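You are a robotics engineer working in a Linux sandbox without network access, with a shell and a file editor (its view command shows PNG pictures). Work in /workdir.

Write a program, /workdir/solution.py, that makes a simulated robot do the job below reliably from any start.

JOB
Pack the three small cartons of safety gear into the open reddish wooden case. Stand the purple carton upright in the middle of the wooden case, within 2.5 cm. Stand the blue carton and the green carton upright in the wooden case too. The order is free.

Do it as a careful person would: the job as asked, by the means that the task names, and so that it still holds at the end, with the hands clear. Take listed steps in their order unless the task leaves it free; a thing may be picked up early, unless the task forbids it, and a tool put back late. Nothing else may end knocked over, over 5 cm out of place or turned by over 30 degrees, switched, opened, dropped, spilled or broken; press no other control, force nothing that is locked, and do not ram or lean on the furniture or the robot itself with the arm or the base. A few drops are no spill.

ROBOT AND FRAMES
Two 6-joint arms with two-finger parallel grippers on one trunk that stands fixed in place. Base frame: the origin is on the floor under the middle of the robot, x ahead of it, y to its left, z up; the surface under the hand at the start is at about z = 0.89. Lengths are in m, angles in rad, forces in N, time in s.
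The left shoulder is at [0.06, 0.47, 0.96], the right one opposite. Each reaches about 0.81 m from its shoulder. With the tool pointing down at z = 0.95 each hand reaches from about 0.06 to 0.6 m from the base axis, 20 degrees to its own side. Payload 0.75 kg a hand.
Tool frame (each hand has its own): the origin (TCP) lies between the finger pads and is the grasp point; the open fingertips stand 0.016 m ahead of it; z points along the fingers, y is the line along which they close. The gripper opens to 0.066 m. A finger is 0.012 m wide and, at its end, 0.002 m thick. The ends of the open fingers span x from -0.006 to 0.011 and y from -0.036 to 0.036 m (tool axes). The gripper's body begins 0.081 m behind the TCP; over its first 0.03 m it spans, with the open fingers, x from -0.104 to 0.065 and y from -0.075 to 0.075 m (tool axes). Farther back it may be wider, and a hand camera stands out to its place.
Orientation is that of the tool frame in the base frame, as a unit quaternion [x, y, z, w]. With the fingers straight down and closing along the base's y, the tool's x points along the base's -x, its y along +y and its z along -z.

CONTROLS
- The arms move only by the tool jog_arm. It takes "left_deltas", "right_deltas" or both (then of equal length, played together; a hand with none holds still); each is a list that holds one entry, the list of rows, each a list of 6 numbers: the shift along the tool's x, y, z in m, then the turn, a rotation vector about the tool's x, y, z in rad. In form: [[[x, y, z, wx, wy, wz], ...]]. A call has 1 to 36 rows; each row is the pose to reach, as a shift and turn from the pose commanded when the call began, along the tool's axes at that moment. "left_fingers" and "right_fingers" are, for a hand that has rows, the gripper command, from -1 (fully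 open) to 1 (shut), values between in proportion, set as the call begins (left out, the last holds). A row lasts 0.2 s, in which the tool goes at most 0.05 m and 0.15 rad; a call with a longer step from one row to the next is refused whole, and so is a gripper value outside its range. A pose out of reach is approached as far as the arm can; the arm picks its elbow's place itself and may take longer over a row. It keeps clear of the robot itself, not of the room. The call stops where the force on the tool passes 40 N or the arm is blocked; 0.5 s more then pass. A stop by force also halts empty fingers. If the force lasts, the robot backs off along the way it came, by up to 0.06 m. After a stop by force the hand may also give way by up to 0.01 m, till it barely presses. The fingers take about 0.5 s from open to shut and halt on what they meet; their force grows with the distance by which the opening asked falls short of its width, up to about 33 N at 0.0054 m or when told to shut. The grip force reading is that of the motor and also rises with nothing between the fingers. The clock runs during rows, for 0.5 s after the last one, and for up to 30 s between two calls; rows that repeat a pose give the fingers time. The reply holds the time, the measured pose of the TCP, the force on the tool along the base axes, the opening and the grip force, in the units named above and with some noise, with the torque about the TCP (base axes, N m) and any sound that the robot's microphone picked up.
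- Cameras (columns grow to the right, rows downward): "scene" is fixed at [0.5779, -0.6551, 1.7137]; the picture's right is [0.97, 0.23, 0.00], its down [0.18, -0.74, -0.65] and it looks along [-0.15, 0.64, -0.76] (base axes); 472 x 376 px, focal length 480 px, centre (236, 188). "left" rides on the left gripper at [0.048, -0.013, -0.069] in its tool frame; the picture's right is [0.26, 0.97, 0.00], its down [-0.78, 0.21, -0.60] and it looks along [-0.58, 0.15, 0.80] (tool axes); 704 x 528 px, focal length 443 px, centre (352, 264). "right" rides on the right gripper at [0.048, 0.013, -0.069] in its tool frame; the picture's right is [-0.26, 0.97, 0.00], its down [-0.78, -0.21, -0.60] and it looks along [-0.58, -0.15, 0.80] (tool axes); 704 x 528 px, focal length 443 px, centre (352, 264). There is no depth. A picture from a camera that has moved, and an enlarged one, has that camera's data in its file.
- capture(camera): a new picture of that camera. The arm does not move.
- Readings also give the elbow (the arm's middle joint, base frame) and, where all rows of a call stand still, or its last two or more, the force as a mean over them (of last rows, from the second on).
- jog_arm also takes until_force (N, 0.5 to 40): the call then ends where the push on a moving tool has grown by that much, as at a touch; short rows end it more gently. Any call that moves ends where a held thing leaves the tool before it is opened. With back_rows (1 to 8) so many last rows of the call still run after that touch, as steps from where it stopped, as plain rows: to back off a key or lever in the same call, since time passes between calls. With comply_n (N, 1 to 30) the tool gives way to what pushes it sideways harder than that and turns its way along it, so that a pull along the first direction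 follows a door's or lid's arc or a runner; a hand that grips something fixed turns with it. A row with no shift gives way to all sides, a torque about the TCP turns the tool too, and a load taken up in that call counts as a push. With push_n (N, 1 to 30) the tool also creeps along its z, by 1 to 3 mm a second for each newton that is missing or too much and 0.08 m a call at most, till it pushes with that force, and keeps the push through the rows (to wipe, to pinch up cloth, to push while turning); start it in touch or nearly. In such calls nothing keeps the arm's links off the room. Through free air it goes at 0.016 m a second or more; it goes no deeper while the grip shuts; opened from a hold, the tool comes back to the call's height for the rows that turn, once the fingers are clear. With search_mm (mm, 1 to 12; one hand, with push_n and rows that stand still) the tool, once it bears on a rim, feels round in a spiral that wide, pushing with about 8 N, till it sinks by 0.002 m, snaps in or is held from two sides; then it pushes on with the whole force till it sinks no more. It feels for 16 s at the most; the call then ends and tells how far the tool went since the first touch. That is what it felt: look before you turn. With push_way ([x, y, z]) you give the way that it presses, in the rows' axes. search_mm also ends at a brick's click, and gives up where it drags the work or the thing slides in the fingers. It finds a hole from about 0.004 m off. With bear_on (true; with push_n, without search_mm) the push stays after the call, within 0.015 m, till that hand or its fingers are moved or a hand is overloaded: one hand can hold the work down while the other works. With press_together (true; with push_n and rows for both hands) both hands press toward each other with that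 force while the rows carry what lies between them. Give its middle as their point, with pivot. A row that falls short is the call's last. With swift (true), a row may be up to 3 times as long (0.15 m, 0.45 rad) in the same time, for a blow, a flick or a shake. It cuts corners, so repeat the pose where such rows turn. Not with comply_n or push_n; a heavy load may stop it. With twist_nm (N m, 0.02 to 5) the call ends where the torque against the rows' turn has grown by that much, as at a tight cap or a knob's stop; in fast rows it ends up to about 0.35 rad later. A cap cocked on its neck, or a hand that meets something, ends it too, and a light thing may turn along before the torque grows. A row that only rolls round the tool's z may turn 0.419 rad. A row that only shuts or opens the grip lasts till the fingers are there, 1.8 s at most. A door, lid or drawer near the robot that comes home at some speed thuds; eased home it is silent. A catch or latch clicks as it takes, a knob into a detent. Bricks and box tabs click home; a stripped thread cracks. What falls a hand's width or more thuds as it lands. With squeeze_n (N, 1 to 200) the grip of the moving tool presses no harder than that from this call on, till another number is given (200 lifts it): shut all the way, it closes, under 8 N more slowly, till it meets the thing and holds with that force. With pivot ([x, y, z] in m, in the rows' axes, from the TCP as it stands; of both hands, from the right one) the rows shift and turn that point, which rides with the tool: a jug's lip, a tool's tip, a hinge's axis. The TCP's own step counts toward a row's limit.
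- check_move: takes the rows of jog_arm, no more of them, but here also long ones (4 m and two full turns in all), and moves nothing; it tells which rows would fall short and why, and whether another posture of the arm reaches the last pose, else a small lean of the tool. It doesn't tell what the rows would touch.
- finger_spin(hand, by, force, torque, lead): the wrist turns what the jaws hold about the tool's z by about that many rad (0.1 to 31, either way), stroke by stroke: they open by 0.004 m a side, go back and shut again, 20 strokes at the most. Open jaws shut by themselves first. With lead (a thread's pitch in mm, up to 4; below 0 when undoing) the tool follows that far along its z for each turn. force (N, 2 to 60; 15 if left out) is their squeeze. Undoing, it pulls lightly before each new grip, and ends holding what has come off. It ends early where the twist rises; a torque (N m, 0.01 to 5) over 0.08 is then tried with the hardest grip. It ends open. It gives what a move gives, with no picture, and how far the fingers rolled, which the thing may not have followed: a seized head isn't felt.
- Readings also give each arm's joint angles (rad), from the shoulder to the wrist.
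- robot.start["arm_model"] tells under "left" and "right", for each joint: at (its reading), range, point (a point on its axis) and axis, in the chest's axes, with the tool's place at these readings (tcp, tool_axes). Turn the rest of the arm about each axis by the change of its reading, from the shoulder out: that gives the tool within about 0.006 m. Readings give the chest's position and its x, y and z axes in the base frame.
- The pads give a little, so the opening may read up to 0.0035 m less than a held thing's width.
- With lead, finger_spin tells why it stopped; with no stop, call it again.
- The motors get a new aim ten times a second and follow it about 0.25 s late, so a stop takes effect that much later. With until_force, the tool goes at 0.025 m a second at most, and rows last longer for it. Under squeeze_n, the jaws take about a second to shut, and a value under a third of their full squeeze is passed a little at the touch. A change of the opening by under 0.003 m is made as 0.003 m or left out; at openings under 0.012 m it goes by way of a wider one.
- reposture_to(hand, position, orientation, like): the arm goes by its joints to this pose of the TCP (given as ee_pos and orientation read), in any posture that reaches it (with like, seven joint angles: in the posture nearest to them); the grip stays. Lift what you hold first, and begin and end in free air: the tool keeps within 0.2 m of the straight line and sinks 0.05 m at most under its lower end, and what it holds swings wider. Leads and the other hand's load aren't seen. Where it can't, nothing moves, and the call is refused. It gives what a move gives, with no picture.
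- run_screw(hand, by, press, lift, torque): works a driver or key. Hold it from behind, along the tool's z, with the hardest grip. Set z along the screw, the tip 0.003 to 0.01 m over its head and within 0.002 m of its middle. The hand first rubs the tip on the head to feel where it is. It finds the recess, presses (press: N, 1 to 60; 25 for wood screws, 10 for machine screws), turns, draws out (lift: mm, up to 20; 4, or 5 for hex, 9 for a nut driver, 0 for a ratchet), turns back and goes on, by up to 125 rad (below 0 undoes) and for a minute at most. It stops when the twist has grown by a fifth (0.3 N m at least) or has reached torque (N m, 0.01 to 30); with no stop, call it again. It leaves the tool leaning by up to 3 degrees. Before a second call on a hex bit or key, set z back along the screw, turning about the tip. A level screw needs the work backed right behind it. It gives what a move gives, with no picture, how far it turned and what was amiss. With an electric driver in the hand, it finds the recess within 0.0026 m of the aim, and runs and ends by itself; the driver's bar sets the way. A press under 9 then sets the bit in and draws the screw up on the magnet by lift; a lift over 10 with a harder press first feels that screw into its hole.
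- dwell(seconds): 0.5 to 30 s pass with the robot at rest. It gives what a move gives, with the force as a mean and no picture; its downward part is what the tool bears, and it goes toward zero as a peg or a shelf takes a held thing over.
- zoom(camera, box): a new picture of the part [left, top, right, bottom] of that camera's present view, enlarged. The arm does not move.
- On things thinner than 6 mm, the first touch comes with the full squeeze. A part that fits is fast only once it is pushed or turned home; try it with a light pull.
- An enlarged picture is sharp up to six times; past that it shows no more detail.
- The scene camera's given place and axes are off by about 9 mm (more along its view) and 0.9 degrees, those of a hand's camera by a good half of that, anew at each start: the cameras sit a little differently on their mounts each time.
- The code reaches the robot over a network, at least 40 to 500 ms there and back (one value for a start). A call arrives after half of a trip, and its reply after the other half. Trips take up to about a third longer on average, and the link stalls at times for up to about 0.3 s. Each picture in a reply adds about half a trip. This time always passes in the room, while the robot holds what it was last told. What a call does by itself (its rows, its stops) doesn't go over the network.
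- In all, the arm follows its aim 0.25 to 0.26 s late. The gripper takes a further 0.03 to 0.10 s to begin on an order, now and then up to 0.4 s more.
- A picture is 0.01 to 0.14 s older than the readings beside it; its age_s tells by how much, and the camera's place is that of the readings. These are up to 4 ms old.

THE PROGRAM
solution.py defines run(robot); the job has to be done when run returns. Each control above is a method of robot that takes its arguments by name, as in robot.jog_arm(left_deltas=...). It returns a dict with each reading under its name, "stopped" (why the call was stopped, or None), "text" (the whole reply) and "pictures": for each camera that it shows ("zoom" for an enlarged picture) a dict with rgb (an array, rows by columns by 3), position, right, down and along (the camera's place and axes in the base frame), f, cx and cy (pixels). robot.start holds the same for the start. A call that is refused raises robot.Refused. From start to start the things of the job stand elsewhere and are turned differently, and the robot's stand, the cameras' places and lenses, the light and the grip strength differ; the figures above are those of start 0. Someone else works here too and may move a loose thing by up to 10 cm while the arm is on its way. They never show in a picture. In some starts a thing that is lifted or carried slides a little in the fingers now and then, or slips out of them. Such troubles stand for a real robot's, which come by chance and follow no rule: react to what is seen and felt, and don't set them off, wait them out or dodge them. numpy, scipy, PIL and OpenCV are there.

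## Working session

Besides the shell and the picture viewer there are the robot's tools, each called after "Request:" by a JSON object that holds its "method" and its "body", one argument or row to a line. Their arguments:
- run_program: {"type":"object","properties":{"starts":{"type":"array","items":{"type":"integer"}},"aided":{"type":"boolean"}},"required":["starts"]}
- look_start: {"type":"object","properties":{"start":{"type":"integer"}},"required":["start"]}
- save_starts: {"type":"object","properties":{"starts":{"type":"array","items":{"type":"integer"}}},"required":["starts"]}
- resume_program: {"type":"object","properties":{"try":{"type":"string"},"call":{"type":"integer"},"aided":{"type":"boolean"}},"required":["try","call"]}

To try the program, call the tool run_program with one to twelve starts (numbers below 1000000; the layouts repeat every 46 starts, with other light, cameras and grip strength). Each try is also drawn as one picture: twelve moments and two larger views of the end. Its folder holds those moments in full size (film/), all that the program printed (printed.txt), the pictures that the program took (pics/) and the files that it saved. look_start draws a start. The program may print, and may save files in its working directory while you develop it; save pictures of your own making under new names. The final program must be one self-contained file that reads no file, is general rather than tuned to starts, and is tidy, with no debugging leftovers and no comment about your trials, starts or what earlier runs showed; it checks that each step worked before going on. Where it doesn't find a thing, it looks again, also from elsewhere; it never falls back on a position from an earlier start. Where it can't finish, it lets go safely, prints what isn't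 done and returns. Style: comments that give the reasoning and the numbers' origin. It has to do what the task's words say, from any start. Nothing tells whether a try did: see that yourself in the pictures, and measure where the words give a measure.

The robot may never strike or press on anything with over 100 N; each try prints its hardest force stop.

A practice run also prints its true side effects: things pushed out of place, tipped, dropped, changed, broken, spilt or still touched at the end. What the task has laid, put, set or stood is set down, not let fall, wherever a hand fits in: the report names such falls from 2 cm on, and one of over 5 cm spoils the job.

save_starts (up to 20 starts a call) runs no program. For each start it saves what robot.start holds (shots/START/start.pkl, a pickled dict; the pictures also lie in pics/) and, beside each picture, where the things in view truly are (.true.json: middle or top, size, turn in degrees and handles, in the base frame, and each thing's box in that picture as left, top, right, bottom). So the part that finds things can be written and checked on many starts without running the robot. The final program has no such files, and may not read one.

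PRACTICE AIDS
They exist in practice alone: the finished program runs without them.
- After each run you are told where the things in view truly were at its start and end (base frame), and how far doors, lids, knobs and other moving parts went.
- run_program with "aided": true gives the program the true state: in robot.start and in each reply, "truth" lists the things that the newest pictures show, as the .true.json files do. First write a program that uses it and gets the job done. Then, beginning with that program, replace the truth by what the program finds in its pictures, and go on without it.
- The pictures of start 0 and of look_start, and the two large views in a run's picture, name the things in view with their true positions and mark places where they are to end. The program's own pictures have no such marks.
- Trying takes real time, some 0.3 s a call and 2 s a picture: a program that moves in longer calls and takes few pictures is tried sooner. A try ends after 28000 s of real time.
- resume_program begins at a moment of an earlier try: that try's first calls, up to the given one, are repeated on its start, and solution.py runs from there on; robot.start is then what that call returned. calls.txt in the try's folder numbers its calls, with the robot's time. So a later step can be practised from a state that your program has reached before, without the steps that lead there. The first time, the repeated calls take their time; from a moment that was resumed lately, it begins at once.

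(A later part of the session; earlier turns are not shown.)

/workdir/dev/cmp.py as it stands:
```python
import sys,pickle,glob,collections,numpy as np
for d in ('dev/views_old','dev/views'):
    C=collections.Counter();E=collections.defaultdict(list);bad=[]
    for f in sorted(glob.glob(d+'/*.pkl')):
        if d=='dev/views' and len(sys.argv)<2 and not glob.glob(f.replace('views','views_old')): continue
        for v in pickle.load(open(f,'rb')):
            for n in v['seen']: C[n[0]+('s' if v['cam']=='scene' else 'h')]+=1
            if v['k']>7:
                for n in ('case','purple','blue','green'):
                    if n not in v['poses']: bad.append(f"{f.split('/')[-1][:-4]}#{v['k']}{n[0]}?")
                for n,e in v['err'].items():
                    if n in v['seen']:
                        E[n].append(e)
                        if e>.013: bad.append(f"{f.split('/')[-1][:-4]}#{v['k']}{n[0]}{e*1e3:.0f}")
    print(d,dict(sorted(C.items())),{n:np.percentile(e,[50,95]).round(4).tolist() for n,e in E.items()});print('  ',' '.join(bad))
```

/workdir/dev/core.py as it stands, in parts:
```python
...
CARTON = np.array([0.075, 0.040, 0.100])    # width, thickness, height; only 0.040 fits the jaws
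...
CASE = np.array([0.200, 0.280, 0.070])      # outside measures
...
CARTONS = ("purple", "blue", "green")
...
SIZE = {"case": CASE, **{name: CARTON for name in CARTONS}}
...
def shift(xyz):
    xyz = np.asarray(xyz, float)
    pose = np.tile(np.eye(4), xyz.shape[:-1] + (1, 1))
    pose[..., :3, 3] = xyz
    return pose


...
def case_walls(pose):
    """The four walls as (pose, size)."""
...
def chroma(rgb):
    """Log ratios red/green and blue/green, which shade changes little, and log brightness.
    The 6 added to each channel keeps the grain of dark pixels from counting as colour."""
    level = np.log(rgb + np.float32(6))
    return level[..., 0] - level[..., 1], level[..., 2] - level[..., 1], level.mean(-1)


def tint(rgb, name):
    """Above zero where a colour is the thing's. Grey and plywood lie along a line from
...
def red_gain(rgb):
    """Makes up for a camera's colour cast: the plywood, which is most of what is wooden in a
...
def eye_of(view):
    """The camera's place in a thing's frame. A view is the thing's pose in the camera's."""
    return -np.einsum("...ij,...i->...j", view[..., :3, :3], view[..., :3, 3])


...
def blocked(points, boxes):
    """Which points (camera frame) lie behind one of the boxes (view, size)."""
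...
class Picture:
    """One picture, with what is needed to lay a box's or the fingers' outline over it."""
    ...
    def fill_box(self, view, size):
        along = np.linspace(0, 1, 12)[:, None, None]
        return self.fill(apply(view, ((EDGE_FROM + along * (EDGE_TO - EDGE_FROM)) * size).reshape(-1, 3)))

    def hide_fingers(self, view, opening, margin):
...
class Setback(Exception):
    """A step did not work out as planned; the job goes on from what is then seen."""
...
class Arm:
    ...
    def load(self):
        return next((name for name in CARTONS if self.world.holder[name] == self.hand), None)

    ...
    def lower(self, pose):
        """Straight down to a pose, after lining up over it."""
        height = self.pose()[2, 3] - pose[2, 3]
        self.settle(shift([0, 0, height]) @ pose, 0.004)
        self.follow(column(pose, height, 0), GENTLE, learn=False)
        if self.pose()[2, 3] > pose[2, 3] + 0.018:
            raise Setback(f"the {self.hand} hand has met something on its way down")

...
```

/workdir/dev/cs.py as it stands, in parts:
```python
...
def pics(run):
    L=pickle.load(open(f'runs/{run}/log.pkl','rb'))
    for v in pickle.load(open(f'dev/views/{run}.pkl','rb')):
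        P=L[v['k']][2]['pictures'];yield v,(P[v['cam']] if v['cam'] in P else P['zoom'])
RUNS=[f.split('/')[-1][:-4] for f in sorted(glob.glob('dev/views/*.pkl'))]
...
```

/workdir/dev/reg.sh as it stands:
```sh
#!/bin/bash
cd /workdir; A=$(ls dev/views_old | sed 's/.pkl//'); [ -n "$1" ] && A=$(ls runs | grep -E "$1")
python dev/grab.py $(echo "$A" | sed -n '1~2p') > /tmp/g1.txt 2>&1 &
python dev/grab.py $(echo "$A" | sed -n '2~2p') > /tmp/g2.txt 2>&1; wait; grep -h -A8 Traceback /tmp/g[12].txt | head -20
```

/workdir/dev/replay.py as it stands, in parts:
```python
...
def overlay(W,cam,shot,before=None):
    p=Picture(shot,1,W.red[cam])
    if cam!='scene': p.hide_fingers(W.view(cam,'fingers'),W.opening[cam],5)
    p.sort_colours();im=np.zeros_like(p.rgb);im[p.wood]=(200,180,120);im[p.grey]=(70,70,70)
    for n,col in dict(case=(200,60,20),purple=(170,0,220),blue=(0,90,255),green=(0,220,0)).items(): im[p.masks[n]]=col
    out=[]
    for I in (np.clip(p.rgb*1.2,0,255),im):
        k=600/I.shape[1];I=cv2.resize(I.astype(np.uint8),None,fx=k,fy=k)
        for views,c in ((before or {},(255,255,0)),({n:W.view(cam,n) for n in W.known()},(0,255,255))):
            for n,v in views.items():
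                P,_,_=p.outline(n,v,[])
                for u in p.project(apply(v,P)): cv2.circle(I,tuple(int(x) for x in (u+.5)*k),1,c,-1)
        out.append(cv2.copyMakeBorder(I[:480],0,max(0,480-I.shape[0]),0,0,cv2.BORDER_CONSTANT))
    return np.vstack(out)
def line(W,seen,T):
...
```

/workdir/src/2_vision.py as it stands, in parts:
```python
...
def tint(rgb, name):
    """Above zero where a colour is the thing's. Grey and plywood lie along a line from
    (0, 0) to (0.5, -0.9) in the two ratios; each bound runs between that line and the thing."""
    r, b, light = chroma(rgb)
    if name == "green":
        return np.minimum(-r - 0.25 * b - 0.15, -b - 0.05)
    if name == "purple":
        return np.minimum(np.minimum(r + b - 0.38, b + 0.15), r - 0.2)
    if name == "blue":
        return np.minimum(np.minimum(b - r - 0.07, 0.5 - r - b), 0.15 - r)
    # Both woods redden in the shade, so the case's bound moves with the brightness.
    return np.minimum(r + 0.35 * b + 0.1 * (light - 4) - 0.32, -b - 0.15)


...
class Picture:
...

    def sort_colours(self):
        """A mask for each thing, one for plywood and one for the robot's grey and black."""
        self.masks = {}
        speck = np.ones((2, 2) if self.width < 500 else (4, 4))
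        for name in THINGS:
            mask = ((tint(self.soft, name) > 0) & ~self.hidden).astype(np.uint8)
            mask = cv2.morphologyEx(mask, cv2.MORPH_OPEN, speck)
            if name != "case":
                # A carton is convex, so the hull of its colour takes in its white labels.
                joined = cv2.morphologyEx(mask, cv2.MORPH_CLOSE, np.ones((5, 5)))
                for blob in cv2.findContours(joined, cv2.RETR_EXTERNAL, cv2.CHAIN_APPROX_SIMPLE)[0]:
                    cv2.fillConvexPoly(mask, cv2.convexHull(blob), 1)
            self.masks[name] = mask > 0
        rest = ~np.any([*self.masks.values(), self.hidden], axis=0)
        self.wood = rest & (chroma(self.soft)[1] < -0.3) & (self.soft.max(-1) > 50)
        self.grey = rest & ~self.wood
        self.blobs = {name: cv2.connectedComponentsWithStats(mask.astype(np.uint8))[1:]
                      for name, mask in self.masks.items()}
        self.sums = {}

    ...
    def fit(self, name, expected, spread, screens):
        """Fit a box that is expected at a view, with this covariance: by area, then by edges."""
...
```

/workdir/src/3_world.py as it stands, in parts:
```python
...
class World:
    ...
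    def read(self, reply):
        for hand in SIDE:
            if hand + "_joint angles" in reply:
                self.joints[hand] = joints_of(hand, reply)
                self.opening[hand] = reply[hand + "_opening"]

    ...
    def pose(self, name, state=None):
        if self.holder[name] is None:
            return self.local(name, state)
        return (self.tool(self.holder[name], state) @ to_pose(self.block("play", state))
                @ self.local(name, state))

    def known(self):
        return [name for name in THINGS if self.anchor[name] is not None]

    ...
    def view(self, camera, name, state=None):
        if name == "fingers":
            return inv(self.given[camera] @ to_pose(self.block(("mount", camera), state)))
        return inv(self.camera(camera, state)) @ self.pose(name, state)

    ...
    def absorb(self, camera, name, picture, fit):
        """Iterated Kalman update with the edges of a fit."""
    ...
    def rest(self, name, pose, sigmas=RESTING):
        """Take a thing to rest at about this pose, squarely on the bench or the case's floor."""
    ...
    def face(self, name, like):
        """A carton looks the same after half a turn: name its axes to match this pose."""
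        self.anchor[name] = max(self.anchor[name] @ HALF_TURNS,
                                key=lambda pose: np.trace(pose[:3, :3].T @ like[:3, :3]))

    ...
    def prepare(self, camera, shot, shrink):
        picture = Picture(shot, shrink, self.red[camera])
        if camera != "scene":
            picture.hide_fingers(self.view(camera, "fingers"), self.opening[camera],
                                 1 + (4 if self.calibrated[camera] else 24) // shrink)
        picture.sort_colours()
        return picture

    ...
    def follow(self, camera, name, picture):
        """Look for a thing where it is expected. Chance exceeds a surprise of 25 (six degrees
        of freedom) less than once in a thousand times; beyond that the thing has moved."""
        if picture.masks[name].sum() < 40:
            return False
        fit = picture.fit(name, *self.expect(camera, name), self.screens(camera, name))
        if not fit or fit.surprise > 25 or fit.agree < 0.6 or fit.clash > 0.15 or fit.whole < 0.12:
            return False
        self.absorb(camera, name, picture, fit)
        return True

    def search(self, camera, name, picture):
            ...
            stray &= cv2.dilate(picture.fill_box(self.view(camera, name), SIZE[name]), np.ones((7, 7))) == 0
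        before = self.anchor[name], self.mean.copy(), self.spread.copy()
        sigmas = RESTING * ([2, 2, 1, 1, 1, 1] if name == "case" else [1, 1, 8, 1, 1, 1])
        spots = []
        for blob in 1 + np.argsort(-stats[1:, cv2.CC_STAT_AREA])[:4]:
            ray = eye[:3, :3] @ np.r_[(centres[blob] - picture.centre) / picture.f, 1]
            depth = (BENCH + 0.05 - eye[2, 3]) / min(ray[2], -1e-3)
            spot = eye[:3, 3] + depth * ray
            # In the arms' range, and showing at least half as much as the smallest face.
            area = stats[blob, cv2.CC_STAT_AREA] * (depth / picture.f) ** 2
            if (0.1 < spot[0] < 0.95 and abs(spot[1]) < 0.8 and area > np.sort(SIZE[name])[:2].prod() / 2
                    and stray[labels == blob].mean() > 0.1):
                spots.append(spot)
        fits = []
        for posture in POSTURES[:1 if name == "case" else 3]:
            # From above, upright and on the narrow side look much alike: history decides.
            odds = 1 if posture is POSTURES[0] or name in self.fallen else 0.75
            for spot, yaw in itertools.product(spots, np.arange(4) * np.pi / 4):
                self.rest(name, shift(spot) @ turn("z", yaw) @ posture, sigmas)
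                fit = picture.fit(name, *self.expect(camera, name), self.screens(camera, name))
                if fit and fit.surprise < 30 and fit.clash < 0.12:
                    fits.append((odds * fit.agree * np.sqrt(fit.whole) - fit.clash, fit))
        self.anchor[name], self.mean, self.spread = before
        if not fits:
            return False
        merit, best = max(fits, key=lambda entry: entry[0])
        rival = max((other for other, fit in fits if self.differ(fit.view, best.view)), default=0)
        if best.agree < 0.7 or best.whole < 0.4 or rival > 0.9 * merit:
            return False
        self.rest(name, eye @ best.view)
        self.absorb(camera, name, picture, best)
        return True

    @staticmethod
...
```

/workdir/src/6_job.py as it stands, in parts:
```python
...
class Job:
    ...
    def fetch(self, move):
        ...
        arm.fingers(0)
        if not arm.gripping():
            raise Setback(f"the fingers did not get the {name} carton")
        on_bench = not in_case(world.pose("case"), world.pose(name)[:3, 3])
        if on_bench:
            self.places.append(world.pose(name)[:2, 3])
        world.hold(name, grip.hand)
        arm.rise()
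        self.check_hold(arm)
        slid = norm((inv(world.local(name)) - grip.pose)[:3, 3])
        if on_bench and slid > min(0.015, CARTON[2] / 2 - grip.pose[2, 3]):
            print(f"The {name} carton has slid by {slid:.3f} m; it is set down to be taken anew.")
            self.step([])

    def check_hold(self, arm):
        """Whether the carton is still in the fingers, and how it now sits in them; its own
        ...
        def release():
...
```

View /workdir/dev/a.png

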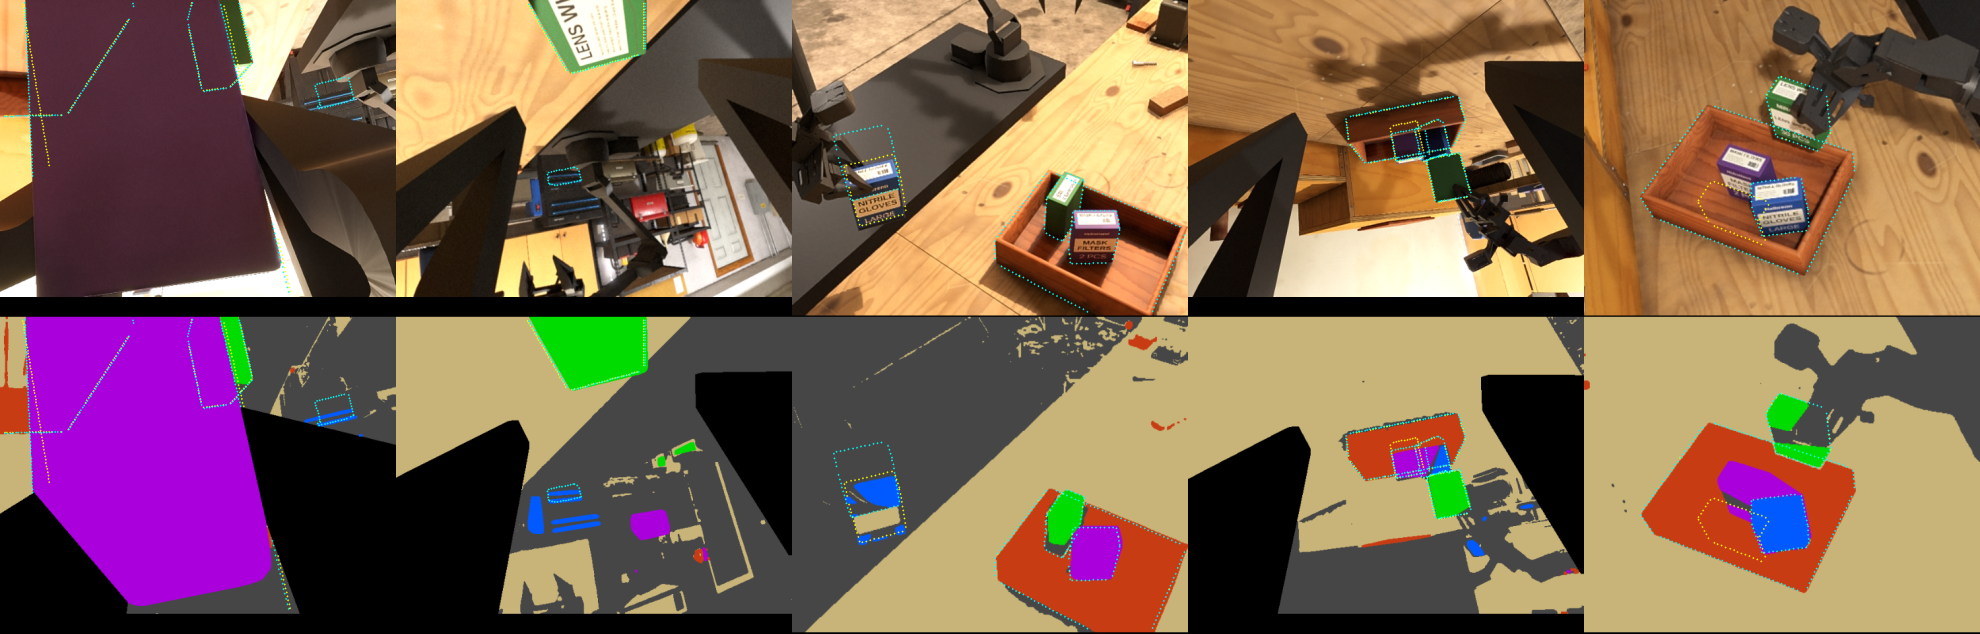

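```bash
cd /workdir/dev && cat > cs6.py <<'E'
from cs import *
A={n:[] for n in CARTONS+('other',)};rng=np.random.default_rng(0)
for run in RUNS:
    red={}
    for v,shot in pics(run):
        if v['cam'] not in red: red[v['cam']]=red_gain(shot['rgb'])
        if len(v['views'])<4 or max(v['err'].values(),default=0)>.012: continue
        p=Picture(shot,1,red[v['cam']]);r,b,l=chroma(p.soft)
        if v['fingers']: p.hide_fingers(*v['fingers'],8)
        al=np.zeros_like(p.hidden)
        for n in CARTONS:
            V=v['views'][n];area=p.fill_box(V,CARTON);al|=cv2.dilate(area,np.ones((11,11)))>0
            if n not in v['seen']: continue
            ins=(cv2.erode(area,np.ones((7,7)))>0)&~p.hidden
            ys,xs=np.nonzero(ins)
            if len(ys)<200: continue
            i=rng.choice(len(ys),150);ys,xs=ys[i],xs[i]
            ray=np.c_[(np.c_[xs,ys]-p.centre)/p.f,np.ones(len(xs))];e=eye_of(V);d=ray@V[:3,:3]
            t=np.minimum((-CARTON/2-e)/d,(CARTON/2-e)/d).max(1);hit=e+d*t[:,None]
            scr=[(v['views'][o],CARTON+.008) for o in CARTONS if o!=n]+[(w,s+.008) for w,s in case_walls(v['views']['case'])]
            ok=~blocked(ray*t[:,None],scr)&(hit[:,2]<.0495)&~((abs(hit[:,1])>.0195)&(abs(hit[:,2])<.035))
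            A[n].append(np.c_[r[ys,xs],b[ys,xs],l[ys,xs]][ok])
        m=(p.fill_box(v['views']['case']@shift([0,0,-.0]),CASE*[2,2,1])>0)&~al&~p.hidden
        if m.sum()>500:
            i=rng.choice(m.sum(),300);A['other'].append(np.c_[r[m][i],b[m][i],l[m][i]])
A={n:np.concatenate(a) for n,a in A.items()};pickle.dump(A,open('dev/cartcol.pkl','wb'))
E
python cs6.py; cat > cs7.py <<'E'
import sys;sys.path.insert(0,'/workdir/dev')
import pickle,numpy as np,cv2
from core import tint
A=pickle.load(open('/workdir/dev/cartcol.pkl','rb'));out=[]
col=dict(purple=(255,0,255),blue=(255,120,0),green=(0,255,0),other=(0,110,160))
for lo,hi in ((1.8,2.5),(2.5,2.8),(2.8,3.1),(3.1,3.5),(3.5,4),(4,5.5)):
    im=np.zeros((480,600,3))
    for n,a in A.items():
        a=a[(a[:,2]>lo)&(a[:,2]<=hi)]
        H=np.histogram2d(a[:,1],a[:,0],[120,150],[[-1.2,1.2],[-1.4,1.6]])[0][::-1]
        im+=cv2.resize(np.log1p(H)/np.log1p(H.max()),(600,480),interpolation=0)[...,None]*col[n]
    R,B=np.meshgrid(np.linspace(-1.4,1.6,600),np.linspace(1.2,-1.2,480));L=(lo+min(hi,4.6))/2;G=L-(R+B)/3
    rgb=np.exp(np.stack([G+R,G,G+B],-1))-6
    for n in ('purple','blue','green','case'):
        m=(tint(rgb,n)>0).astype(np.uint8);im[(m-cv2.erode(m,np.ones((3,3))))>0]=200
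    cv2.line(im,(280,0),(280,480),(70,70,70));cv2.line(im,(0,240),(600,240),(70,70,70))
    im=np.clip(im,0,255).astype(np.uint8);cv2.putText(im,f'{lo}-{hi}',(5,15),0,.5,(255,255,255));out.append(im)
cv2.imwrite('/workdir/dev/a.png',np.vstack([np.hstack(out[:3]),np.hstack(out[3:])]))
E
python cs7.py
```

```text
(no output)
```

View /workdir/dev/a.png

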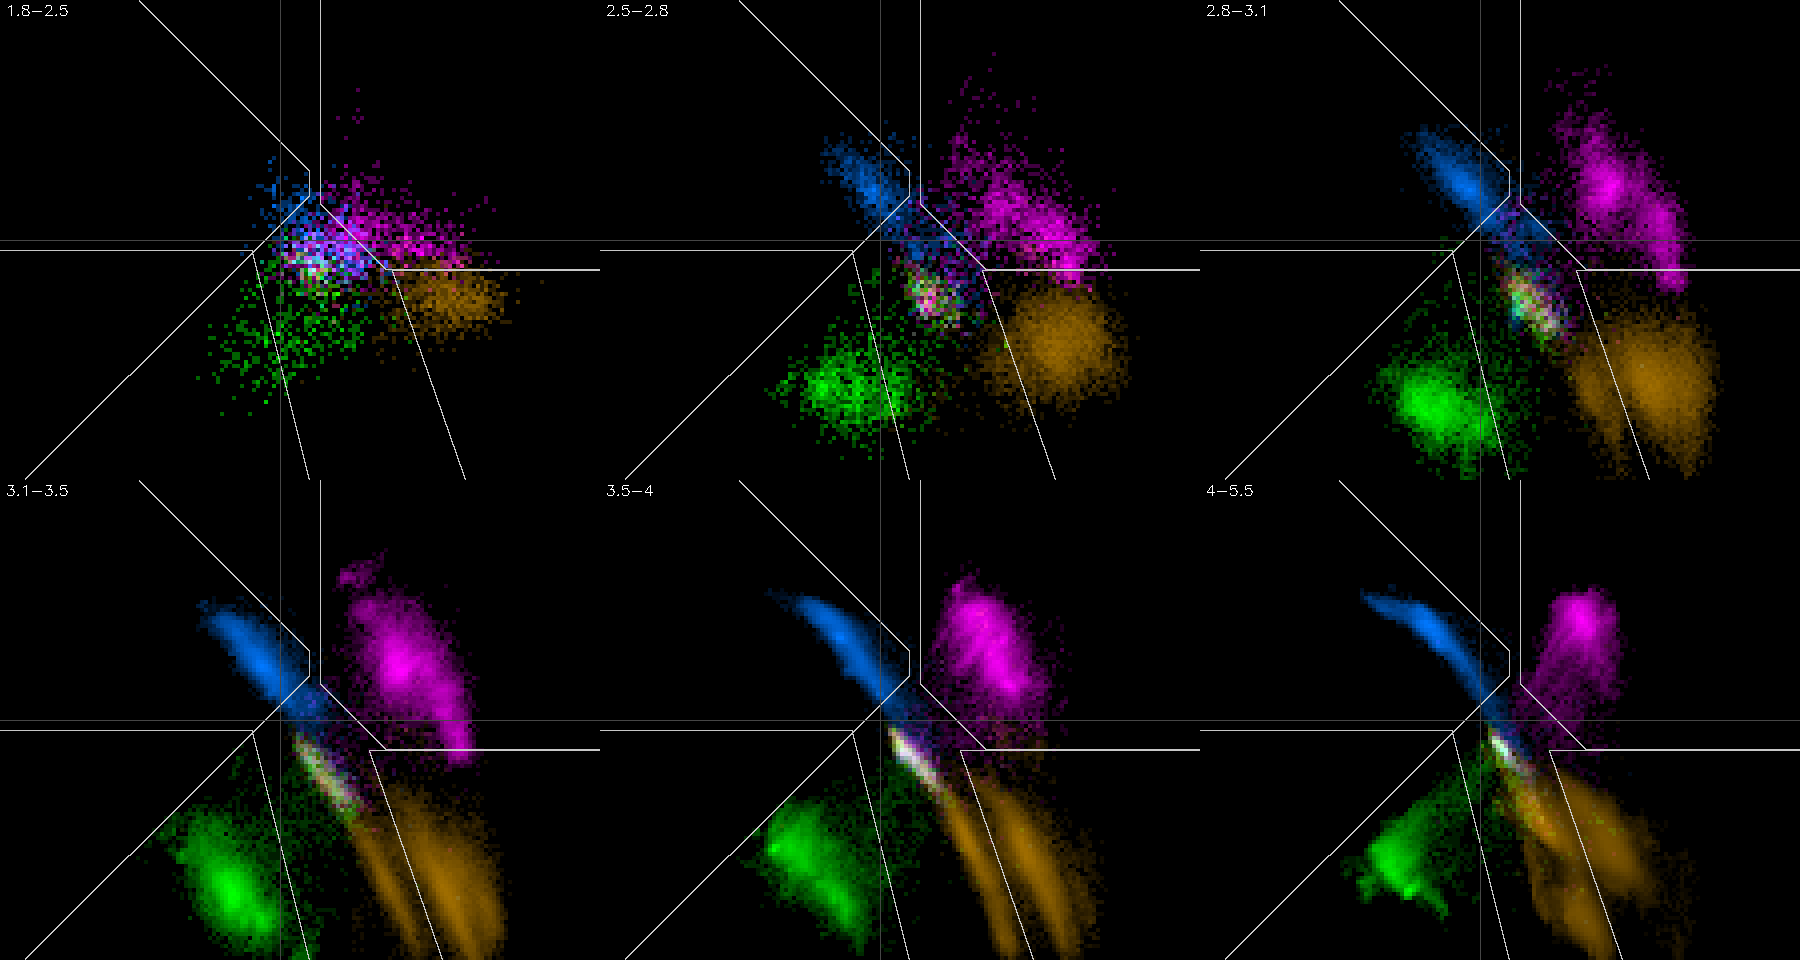

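```bash
cd /workdir && python - <<'E'
p='src/2_vision.py';s=open(p).read()
s=s.replace("np.minimum(-r - 0.25 * b - 0.15, -b - 0.05)","np.minimum(-r - 0.35 * b - 0.15, -b - 0.05)")
s=s.replace("np.minimum(r + b - 0.38, b + 0.15)","np.minimum(r + b - 0.5, b + 0.15)")
s=s.replace('''    def sort_colours(self):
        """A mask for each thing, one for plywood and one for the robot's grey and black."""
''','''    def sort_colours(self, views):
        """A mask for each thing, one for plywood and one for the robot's grey and black.
        The views tell where things are expected."""
''')
s=s.replace('''                    cv2.fillConvexPoly(mask, cv2.convexHull(blob), 1)
''','''                    cv2.fillConvexPoly(mask, cv2.convexHull(blob), 1)
                # The label across its front may cut the colour in two.
                if name in views and (pieces := mask & self.fill_box(views[name], CARTON + 0.02)).any():
                    cv2.fillConvexPoly(mask, cv2.convexHull(cv2.findNonZero(pieces)), 1)
''')
open(p,'w').write(s)
p='src/3_world.py';s=open(p).read()
s=s.replace("picture.sort_colours()","picture.sort_colours({name: self.view(camera, name) for name in self.known()})")
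s=s.replace('''        if not fit or fit.surprise > 25 or fit.agree < 0.6 or fit.clash > 0.15 or fit.whole < 0.12:
            return False
''','''        if not fit or fit.surprise > 25 or fit.agree < 0.6 or fit.clash > 0.15:
            return False
        # The less a pose was expected, the more of the outline has to speak for it.
        if fit.whole < 0.1 + 0.015 * fit.surprise:
            return False
''')
s=s.replace('''            # In the arms' range, and showing at least half as much as the smallest face.
            area = stats[blob, cv2.CC_STAT_AREA] * (depth / picture.f) ** 2
            if (0.1 < spot[0] < 0.95 and abs(spot[1]) < 0.8 and area > np.sort(SIZE[name])[:2].prod() / 2
                    and stray[labels == blob].mean() > 0.1):
''','''            # It must show at least half as much as the smallest face.
            area = stats[blob, cv2.CC_STAT_AREA] * (depth / picture.f) ** 2
            if (self.plausible(name, spot) and area > np.sort(SIZE[name])[:2].prod() / 2
                    and stray[labels == blob].mean() > 0.1):
''')
s=s.replace('''        self.rest(name, eye @ best.view)
        self.absorb(camera, name, picture, best)
        return True
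''','''        # Nobody tips a thing over; that is believed only once the standing one has been missed.
        if name in self.known() and abs((eye @ best.view)[2, :3] @ self.pose(name)[2, :3]) < 0.5:
            return False
        self.rest(name, eye @ best.view)
        self.absorb(camera, name, picture, best)
        return True

    def plausible(self, name, spot):
        """In the arms' range, and not much over the stated 0.1 from where the thing was."""
        if name in self.known():
            return norm((spot - self.pose(name)[:3, 3])[:2]) < 0.2
        return 0.15 < spot[0] < 0.95 and abs(spot[1]) < 0.6
''')
open(p,'w').write(s)
p='src/6_job.py';s=open(p).read()
s=s.replace('''        self.check_hold(arm)
        tool = release()
        arm.lower(shift([0, 0, 0.012]) @ tool)
''','''        self.check_hold(arm)
        if norm((tool - release())[:2, 3]) > 0.02:
            raise Setback(f"the {name} carton is not over its spot")
        tool = release()
        arm.lower(shift([0, 0, 0.012]) @ tool)
''')
open(p,'w').write(s)
E
sed -i 's/p.sort_colours();/p.sort_colours(before or {});/' dev/replay.py; sed -i 's/p.sort_colours()/p.sort_colours({})/' dev/t6.py
bash dev/mk.sh; bash dev/reg.sh; python dev/cmp.py | tail -2
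```

```text
dev/views {'bh': 826, 'bs': 667, 'ch': 845, 'cs': 664, 'gh': 653, 'gs': 671, 'ph': 905, 'ps': 671} {'blue': [0.0048, 0.0097], 'case': [0.0055, 0.0086], 'purple': [0.0048, 0.0083], 'green': [0.0044, 0.008]}
   009_start0#21p14 009_start2#57b? 010_start11#79p? 010_start8#10g22 010_start8#13g22 010_start8#22g22 010_start8#26g22 010_start8#34g22 010_start8#38g22 010_start8#44g22 010_start8#48g22 010_start8#62g22 010_start8#66g22 010_start8#74g22 010_start8#77g22 010_start8#88g22 010_start8#92g22 010_start8#98g22 010_start8#102g22 010_start8#111g22 010_start8#115g22 010_start8#120g22 010_start8#128g22 010_start8#132g22 010_start8#135g22 010_start8#142g18 010_start8#143g17 010_start8#164g18 011_start18#158b? 011_start24#107b13 011_start8#10g22 011_start8#25g22 011_start8#29g22 011_start8#35g22 011_start8#45g22 011_start8#49g22 011_start8#52g21 011_start8#62g18 011_start8#63g18 011_start8#73g17
```

```bash
cd /workdir && ls -la . src dev runs | head -120 && wc -l src/*
```

```text
.:
total 108
drwxr-xr-x  8 agent agent  4096 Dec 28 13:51 .
drwxr-xr-x 22 root  root   4096 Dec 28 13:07 ..
drwxr-xr-x  6 agent agent  4096 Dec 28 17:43 dev
drwxr-xr-x  2 agent agent  4096 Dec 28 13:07 pics
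drwxr-xr-x 41 agent agent  4096 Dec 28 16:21 runs
drwxr-xr-x 48 agent agent  4096 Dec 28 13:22 shots
-rw-r--r--  1 agent agent 76540 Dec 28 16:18 solution.py
drwxr-xr-x  2 agent agent  4096 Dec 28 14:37 src
drwxr-xr-x  3 agent agent  4096 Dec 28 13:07 start0

dev:
total 49816
drwxr-xr-x 6 agent agent     4096 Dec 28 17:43 .
drwxr-xr-x 8 agent agent     4096 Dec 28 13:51 ..
-rw-r--r-- 1 agent agent   326053 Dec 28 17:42 a.png
-rw-r--r-- 1 agent agent  1198429 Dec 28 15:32 b.png
-rw-r--r-- 1 agent agent  9962382 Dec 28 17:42 cartcol.pkl
-rw-r--r-- 1 agent agent 19353816 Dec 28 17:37 casecol.pkl
-rw-r--r-- 1 agent agent  3205259 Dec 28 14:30 chroma.pkl
-rw-r--r-- 1 agent agent      964 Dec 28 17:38 cmp.py
-rw-r--r-- 1 agent agent     2372 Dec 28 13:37 col.py
-rw-r--r-- 1 agent agent    74296 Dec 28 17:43 core.py
-rw-r--r-- 1 agent agent     1499 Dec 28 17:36 cs.py
-rw-r--r-- 1 agent agent      699 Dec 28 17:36 cs2.py
-rw-r--r-- 1 agent agent     1188 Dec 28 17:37 cs3.py
-rw-r--r-- 1 agent agent     1022 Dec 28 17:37 cs4.py
-rw-r--r-- 1 agent agent      523 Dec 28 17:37 cs5.py
-rw-r--r-- 1 agent agent     1555 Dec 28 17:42 cs6.py
-rw-r--r-- 1 agent agent     1148 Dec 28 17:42 cs7.py
-rw-r--r-- 1 agent agent     3936 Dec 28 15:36 dbg.py
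-rw-r--r-- 1 agent agent     1638 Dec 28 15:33 faces.py
-rw-r--r-- 1 agent agent      802 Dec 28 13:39 feat.py
-rw-r--r-- 1 agent agent     4047 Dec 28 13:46 fing.py
-rw-r--r-- 1 agent agent   294328 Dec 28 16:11 fric.npy
-rw-r--r-- 1 agent agent     1052 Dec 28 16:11 fric.py
-rw-r--r-- 1 agent agent     1360 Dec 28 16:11 fric2.py
-rw-r--r-- 1 agent agent     1063 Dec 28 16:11 fric3.py
-rw-r--r-- 1 agent agent      861 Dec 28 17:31 grab.py
-rw-r--r-- 1 agent agent  3518852 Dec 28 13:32 h.png
-rw-r--r-- 1 agent agent      423 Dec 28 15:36 holds.py
-rw-r--r-- 1 agent agent     3141 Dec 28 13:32 kin.py
-rw-r--r-- 1 agent agent      714 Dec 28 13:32 kin0.py
-rw-r--r-- 1 agent agent     1643 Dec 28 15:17 lag.py
-rw-r--r-- 1 agent agent      736 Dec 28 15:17 lag2.py
-rw-r--r-- 1 agent agent  3332846 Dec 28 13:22 m0.png
-rw-r--r-- 1 agent agent  3381107 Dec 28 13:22 m12.png
-rw-r--r-- 1 agent agent  3381189 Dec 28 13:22 m24.png
-rw-r--r-- 1 agent agent  2745144 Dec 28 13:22 m36.png
-rwxr-xr-x 1 agent agent      267 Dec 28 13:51 mk.sh
-rw-r--r-- 1 agent agent      500 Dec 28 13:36 mont.py
-rw-r--r-- 1 agent agent     2332 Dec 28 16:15 p1.txt
-rw-r--r-- 1 agent agent     2671 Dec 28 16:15 p2.txt
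-rw-r--r-- 1 agent agent     2250 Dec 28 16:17 q1.txt
-rw-r--r-- 1 agent agent     2542 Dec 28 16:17 q2.txt
-rw-r--r-- 1 agent agent      299 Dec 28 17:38 reg.sh
-rw-r--r-- 1 agent agent     3477 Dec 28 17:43 replay.py
-rw-r--r-- 1 agent agent     1757 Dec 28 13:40 scat.py
drwxr-xr-x 2 agent agent     4096 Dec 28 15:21 src_v1
drwxr-xr-x 2 agent agent     4096 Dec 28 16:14 src_v2
-rw-r--r-- 1 agent agent      588 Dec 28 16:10 stops.py
-rw-r--r-- 1 agent agent      782 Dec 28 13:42 t1.py
-rw-r--r-- 1 agent agent     1001 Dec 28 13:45 t2.py
-rw-r--r-- 1 agent agent     1239 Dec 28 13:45 t3.py
-rw-r--r-- 1 agent agent      721 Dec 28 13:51 t4.py
-rw-r--r-- 1 agent agent      882 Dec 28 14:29 t5.py
-rw-r--r-- 1 agent agent      604 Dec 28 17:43 t6.py
-rw-r--r-- 1 agent agent     2500 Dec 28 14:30 t7.py
-rw-r--r-- 1 agent agent     1000 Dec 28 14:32 t8.py
-rw-r--r-- 1 agent agent     1465 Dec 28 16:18 t9.py
-rw-r--r-- 1 agent agent      551 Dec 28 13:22 tab.py
drwxr-xr-x 2 agent agent     4096 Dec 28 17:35 views
drwxr-xr-x 2 agent agent     4096 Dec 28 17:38 views_old
-rw-r--r-- 1 agent agent     6686 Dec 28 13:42 vis0.py
-rw-r--r-- 1 agent agent     1393 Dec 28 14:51 x1.py

runs:
total 164
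drwxr-xr-x 41 agent agent 4096 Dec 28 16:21 .
drwxr-xr-x  8 agent agent 4096 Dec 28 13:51 ..
drwxr-xr-x  4 agent agent 4096 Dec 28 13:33 004_start0
drwxr-xr-x  4 agent agent 4096 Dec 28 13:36 005_start0
drwxr-xr-x  4 agent agent 4096 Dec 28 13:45 006_start0
drwxr-xr-x  4 agent agent 4096 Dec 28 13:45 006_start22
drwxr-xr-x  4 agent agent 4096 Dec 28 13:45 006_start3
drwxr-xr-x  4 agent agent 4096 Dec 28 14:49 007_start0
drwxr-xr-x  4 agent agent 4096 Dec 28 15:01 008_start0
drwxr-xr-x  4 agent agent 4096 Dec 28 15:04 008_start26
drwxr-xr-x  4 agent agent 4096 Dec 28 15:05 008_start5
drwxr-xr-x  4 agent agent 4096 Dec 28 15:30 009_start0
drwxr-xr-x  4 agent agent 4096 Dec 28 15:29 009_start1
drwxr-xr-x  4 agent agent 4096 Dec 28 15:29 009_start2
drwxr-xr-x  4 agent agent 4096 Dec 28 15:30 009_start4
drwxr-xr-x  4 agent agent 4096 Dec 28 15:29 009_start5
drwxr-xr-x  4 agent agent 4096 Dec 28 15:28 009_start6
drwxr-xr-x  4 agent agent 4096 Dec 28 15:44 010_start10
drwxr-xr-x  4 agent agent 4096 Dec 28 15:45 010_start11
drwxr-xr-x  4 agent agent 4096 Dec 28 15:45 010_start12
drwxr-xr-x  4 agent agent 4096 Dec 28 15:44 010_start13
drwxr-xr-x  4 agent agent 4096 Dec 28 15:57 010_start14
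drwxr-xr-x  4 agent agent 4096 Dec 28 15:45 010_start15
drwxr-xr-x  4 agent agent 4096 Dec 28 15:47 010_start16
drwxr-xr-x  4 agent agent 4096 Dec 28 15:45 010_start17
drwxr-xr-x  4 agent agent 4096 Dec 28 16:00 010_start6
drwxr-xr-x  4 agent agent 4096 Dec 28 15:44 010_start7
drwxr-xr-x  4 agent agent 4096 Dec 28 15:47 010_start8
drwxr-xr-x  4 agent agent 4096 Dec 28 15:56 010_start9
drwxr-xr-x  4 agent agent 4096 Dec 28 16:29 011_start14
drwxr-xr-x  4 agent agent 4096 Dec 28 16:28 011_start18
drwxr-xr-x  4 agent agent 4096 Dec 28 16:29 011_start19
drwxr-xr-x  4 agent agent 4096 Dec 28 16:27 011_start20
drwxr-xr-x  4 agent agent 4096 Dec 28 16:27 011_start21
drwxr-xr-x  4 agent agent 4096 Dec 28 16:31 011_start23
drwxr-xr-x  4 agent agent 4096 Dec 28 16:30 011_start24
drwxr-xr-x  4 agent agent 4096 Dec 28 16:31 011_start25
drwxr-xr-x  4 agent agent 4096 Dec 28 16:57 011_start27
drwxr-xr-x  4 agent agent 4096 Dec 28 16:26 011_start6
drwxr-xr-x  4 agent agent 4096 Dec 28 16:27 011_start8
drwxr-xr-x  4 agent agent 4096 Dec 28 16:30 011_start9
  204 src/1_geometry.py
  333 src/2_vision.py
  304 src/3_world.py
  204 src/4_plan.py
  180 src/5_arm.py
  291 src/6_job.py
 1516 total
```

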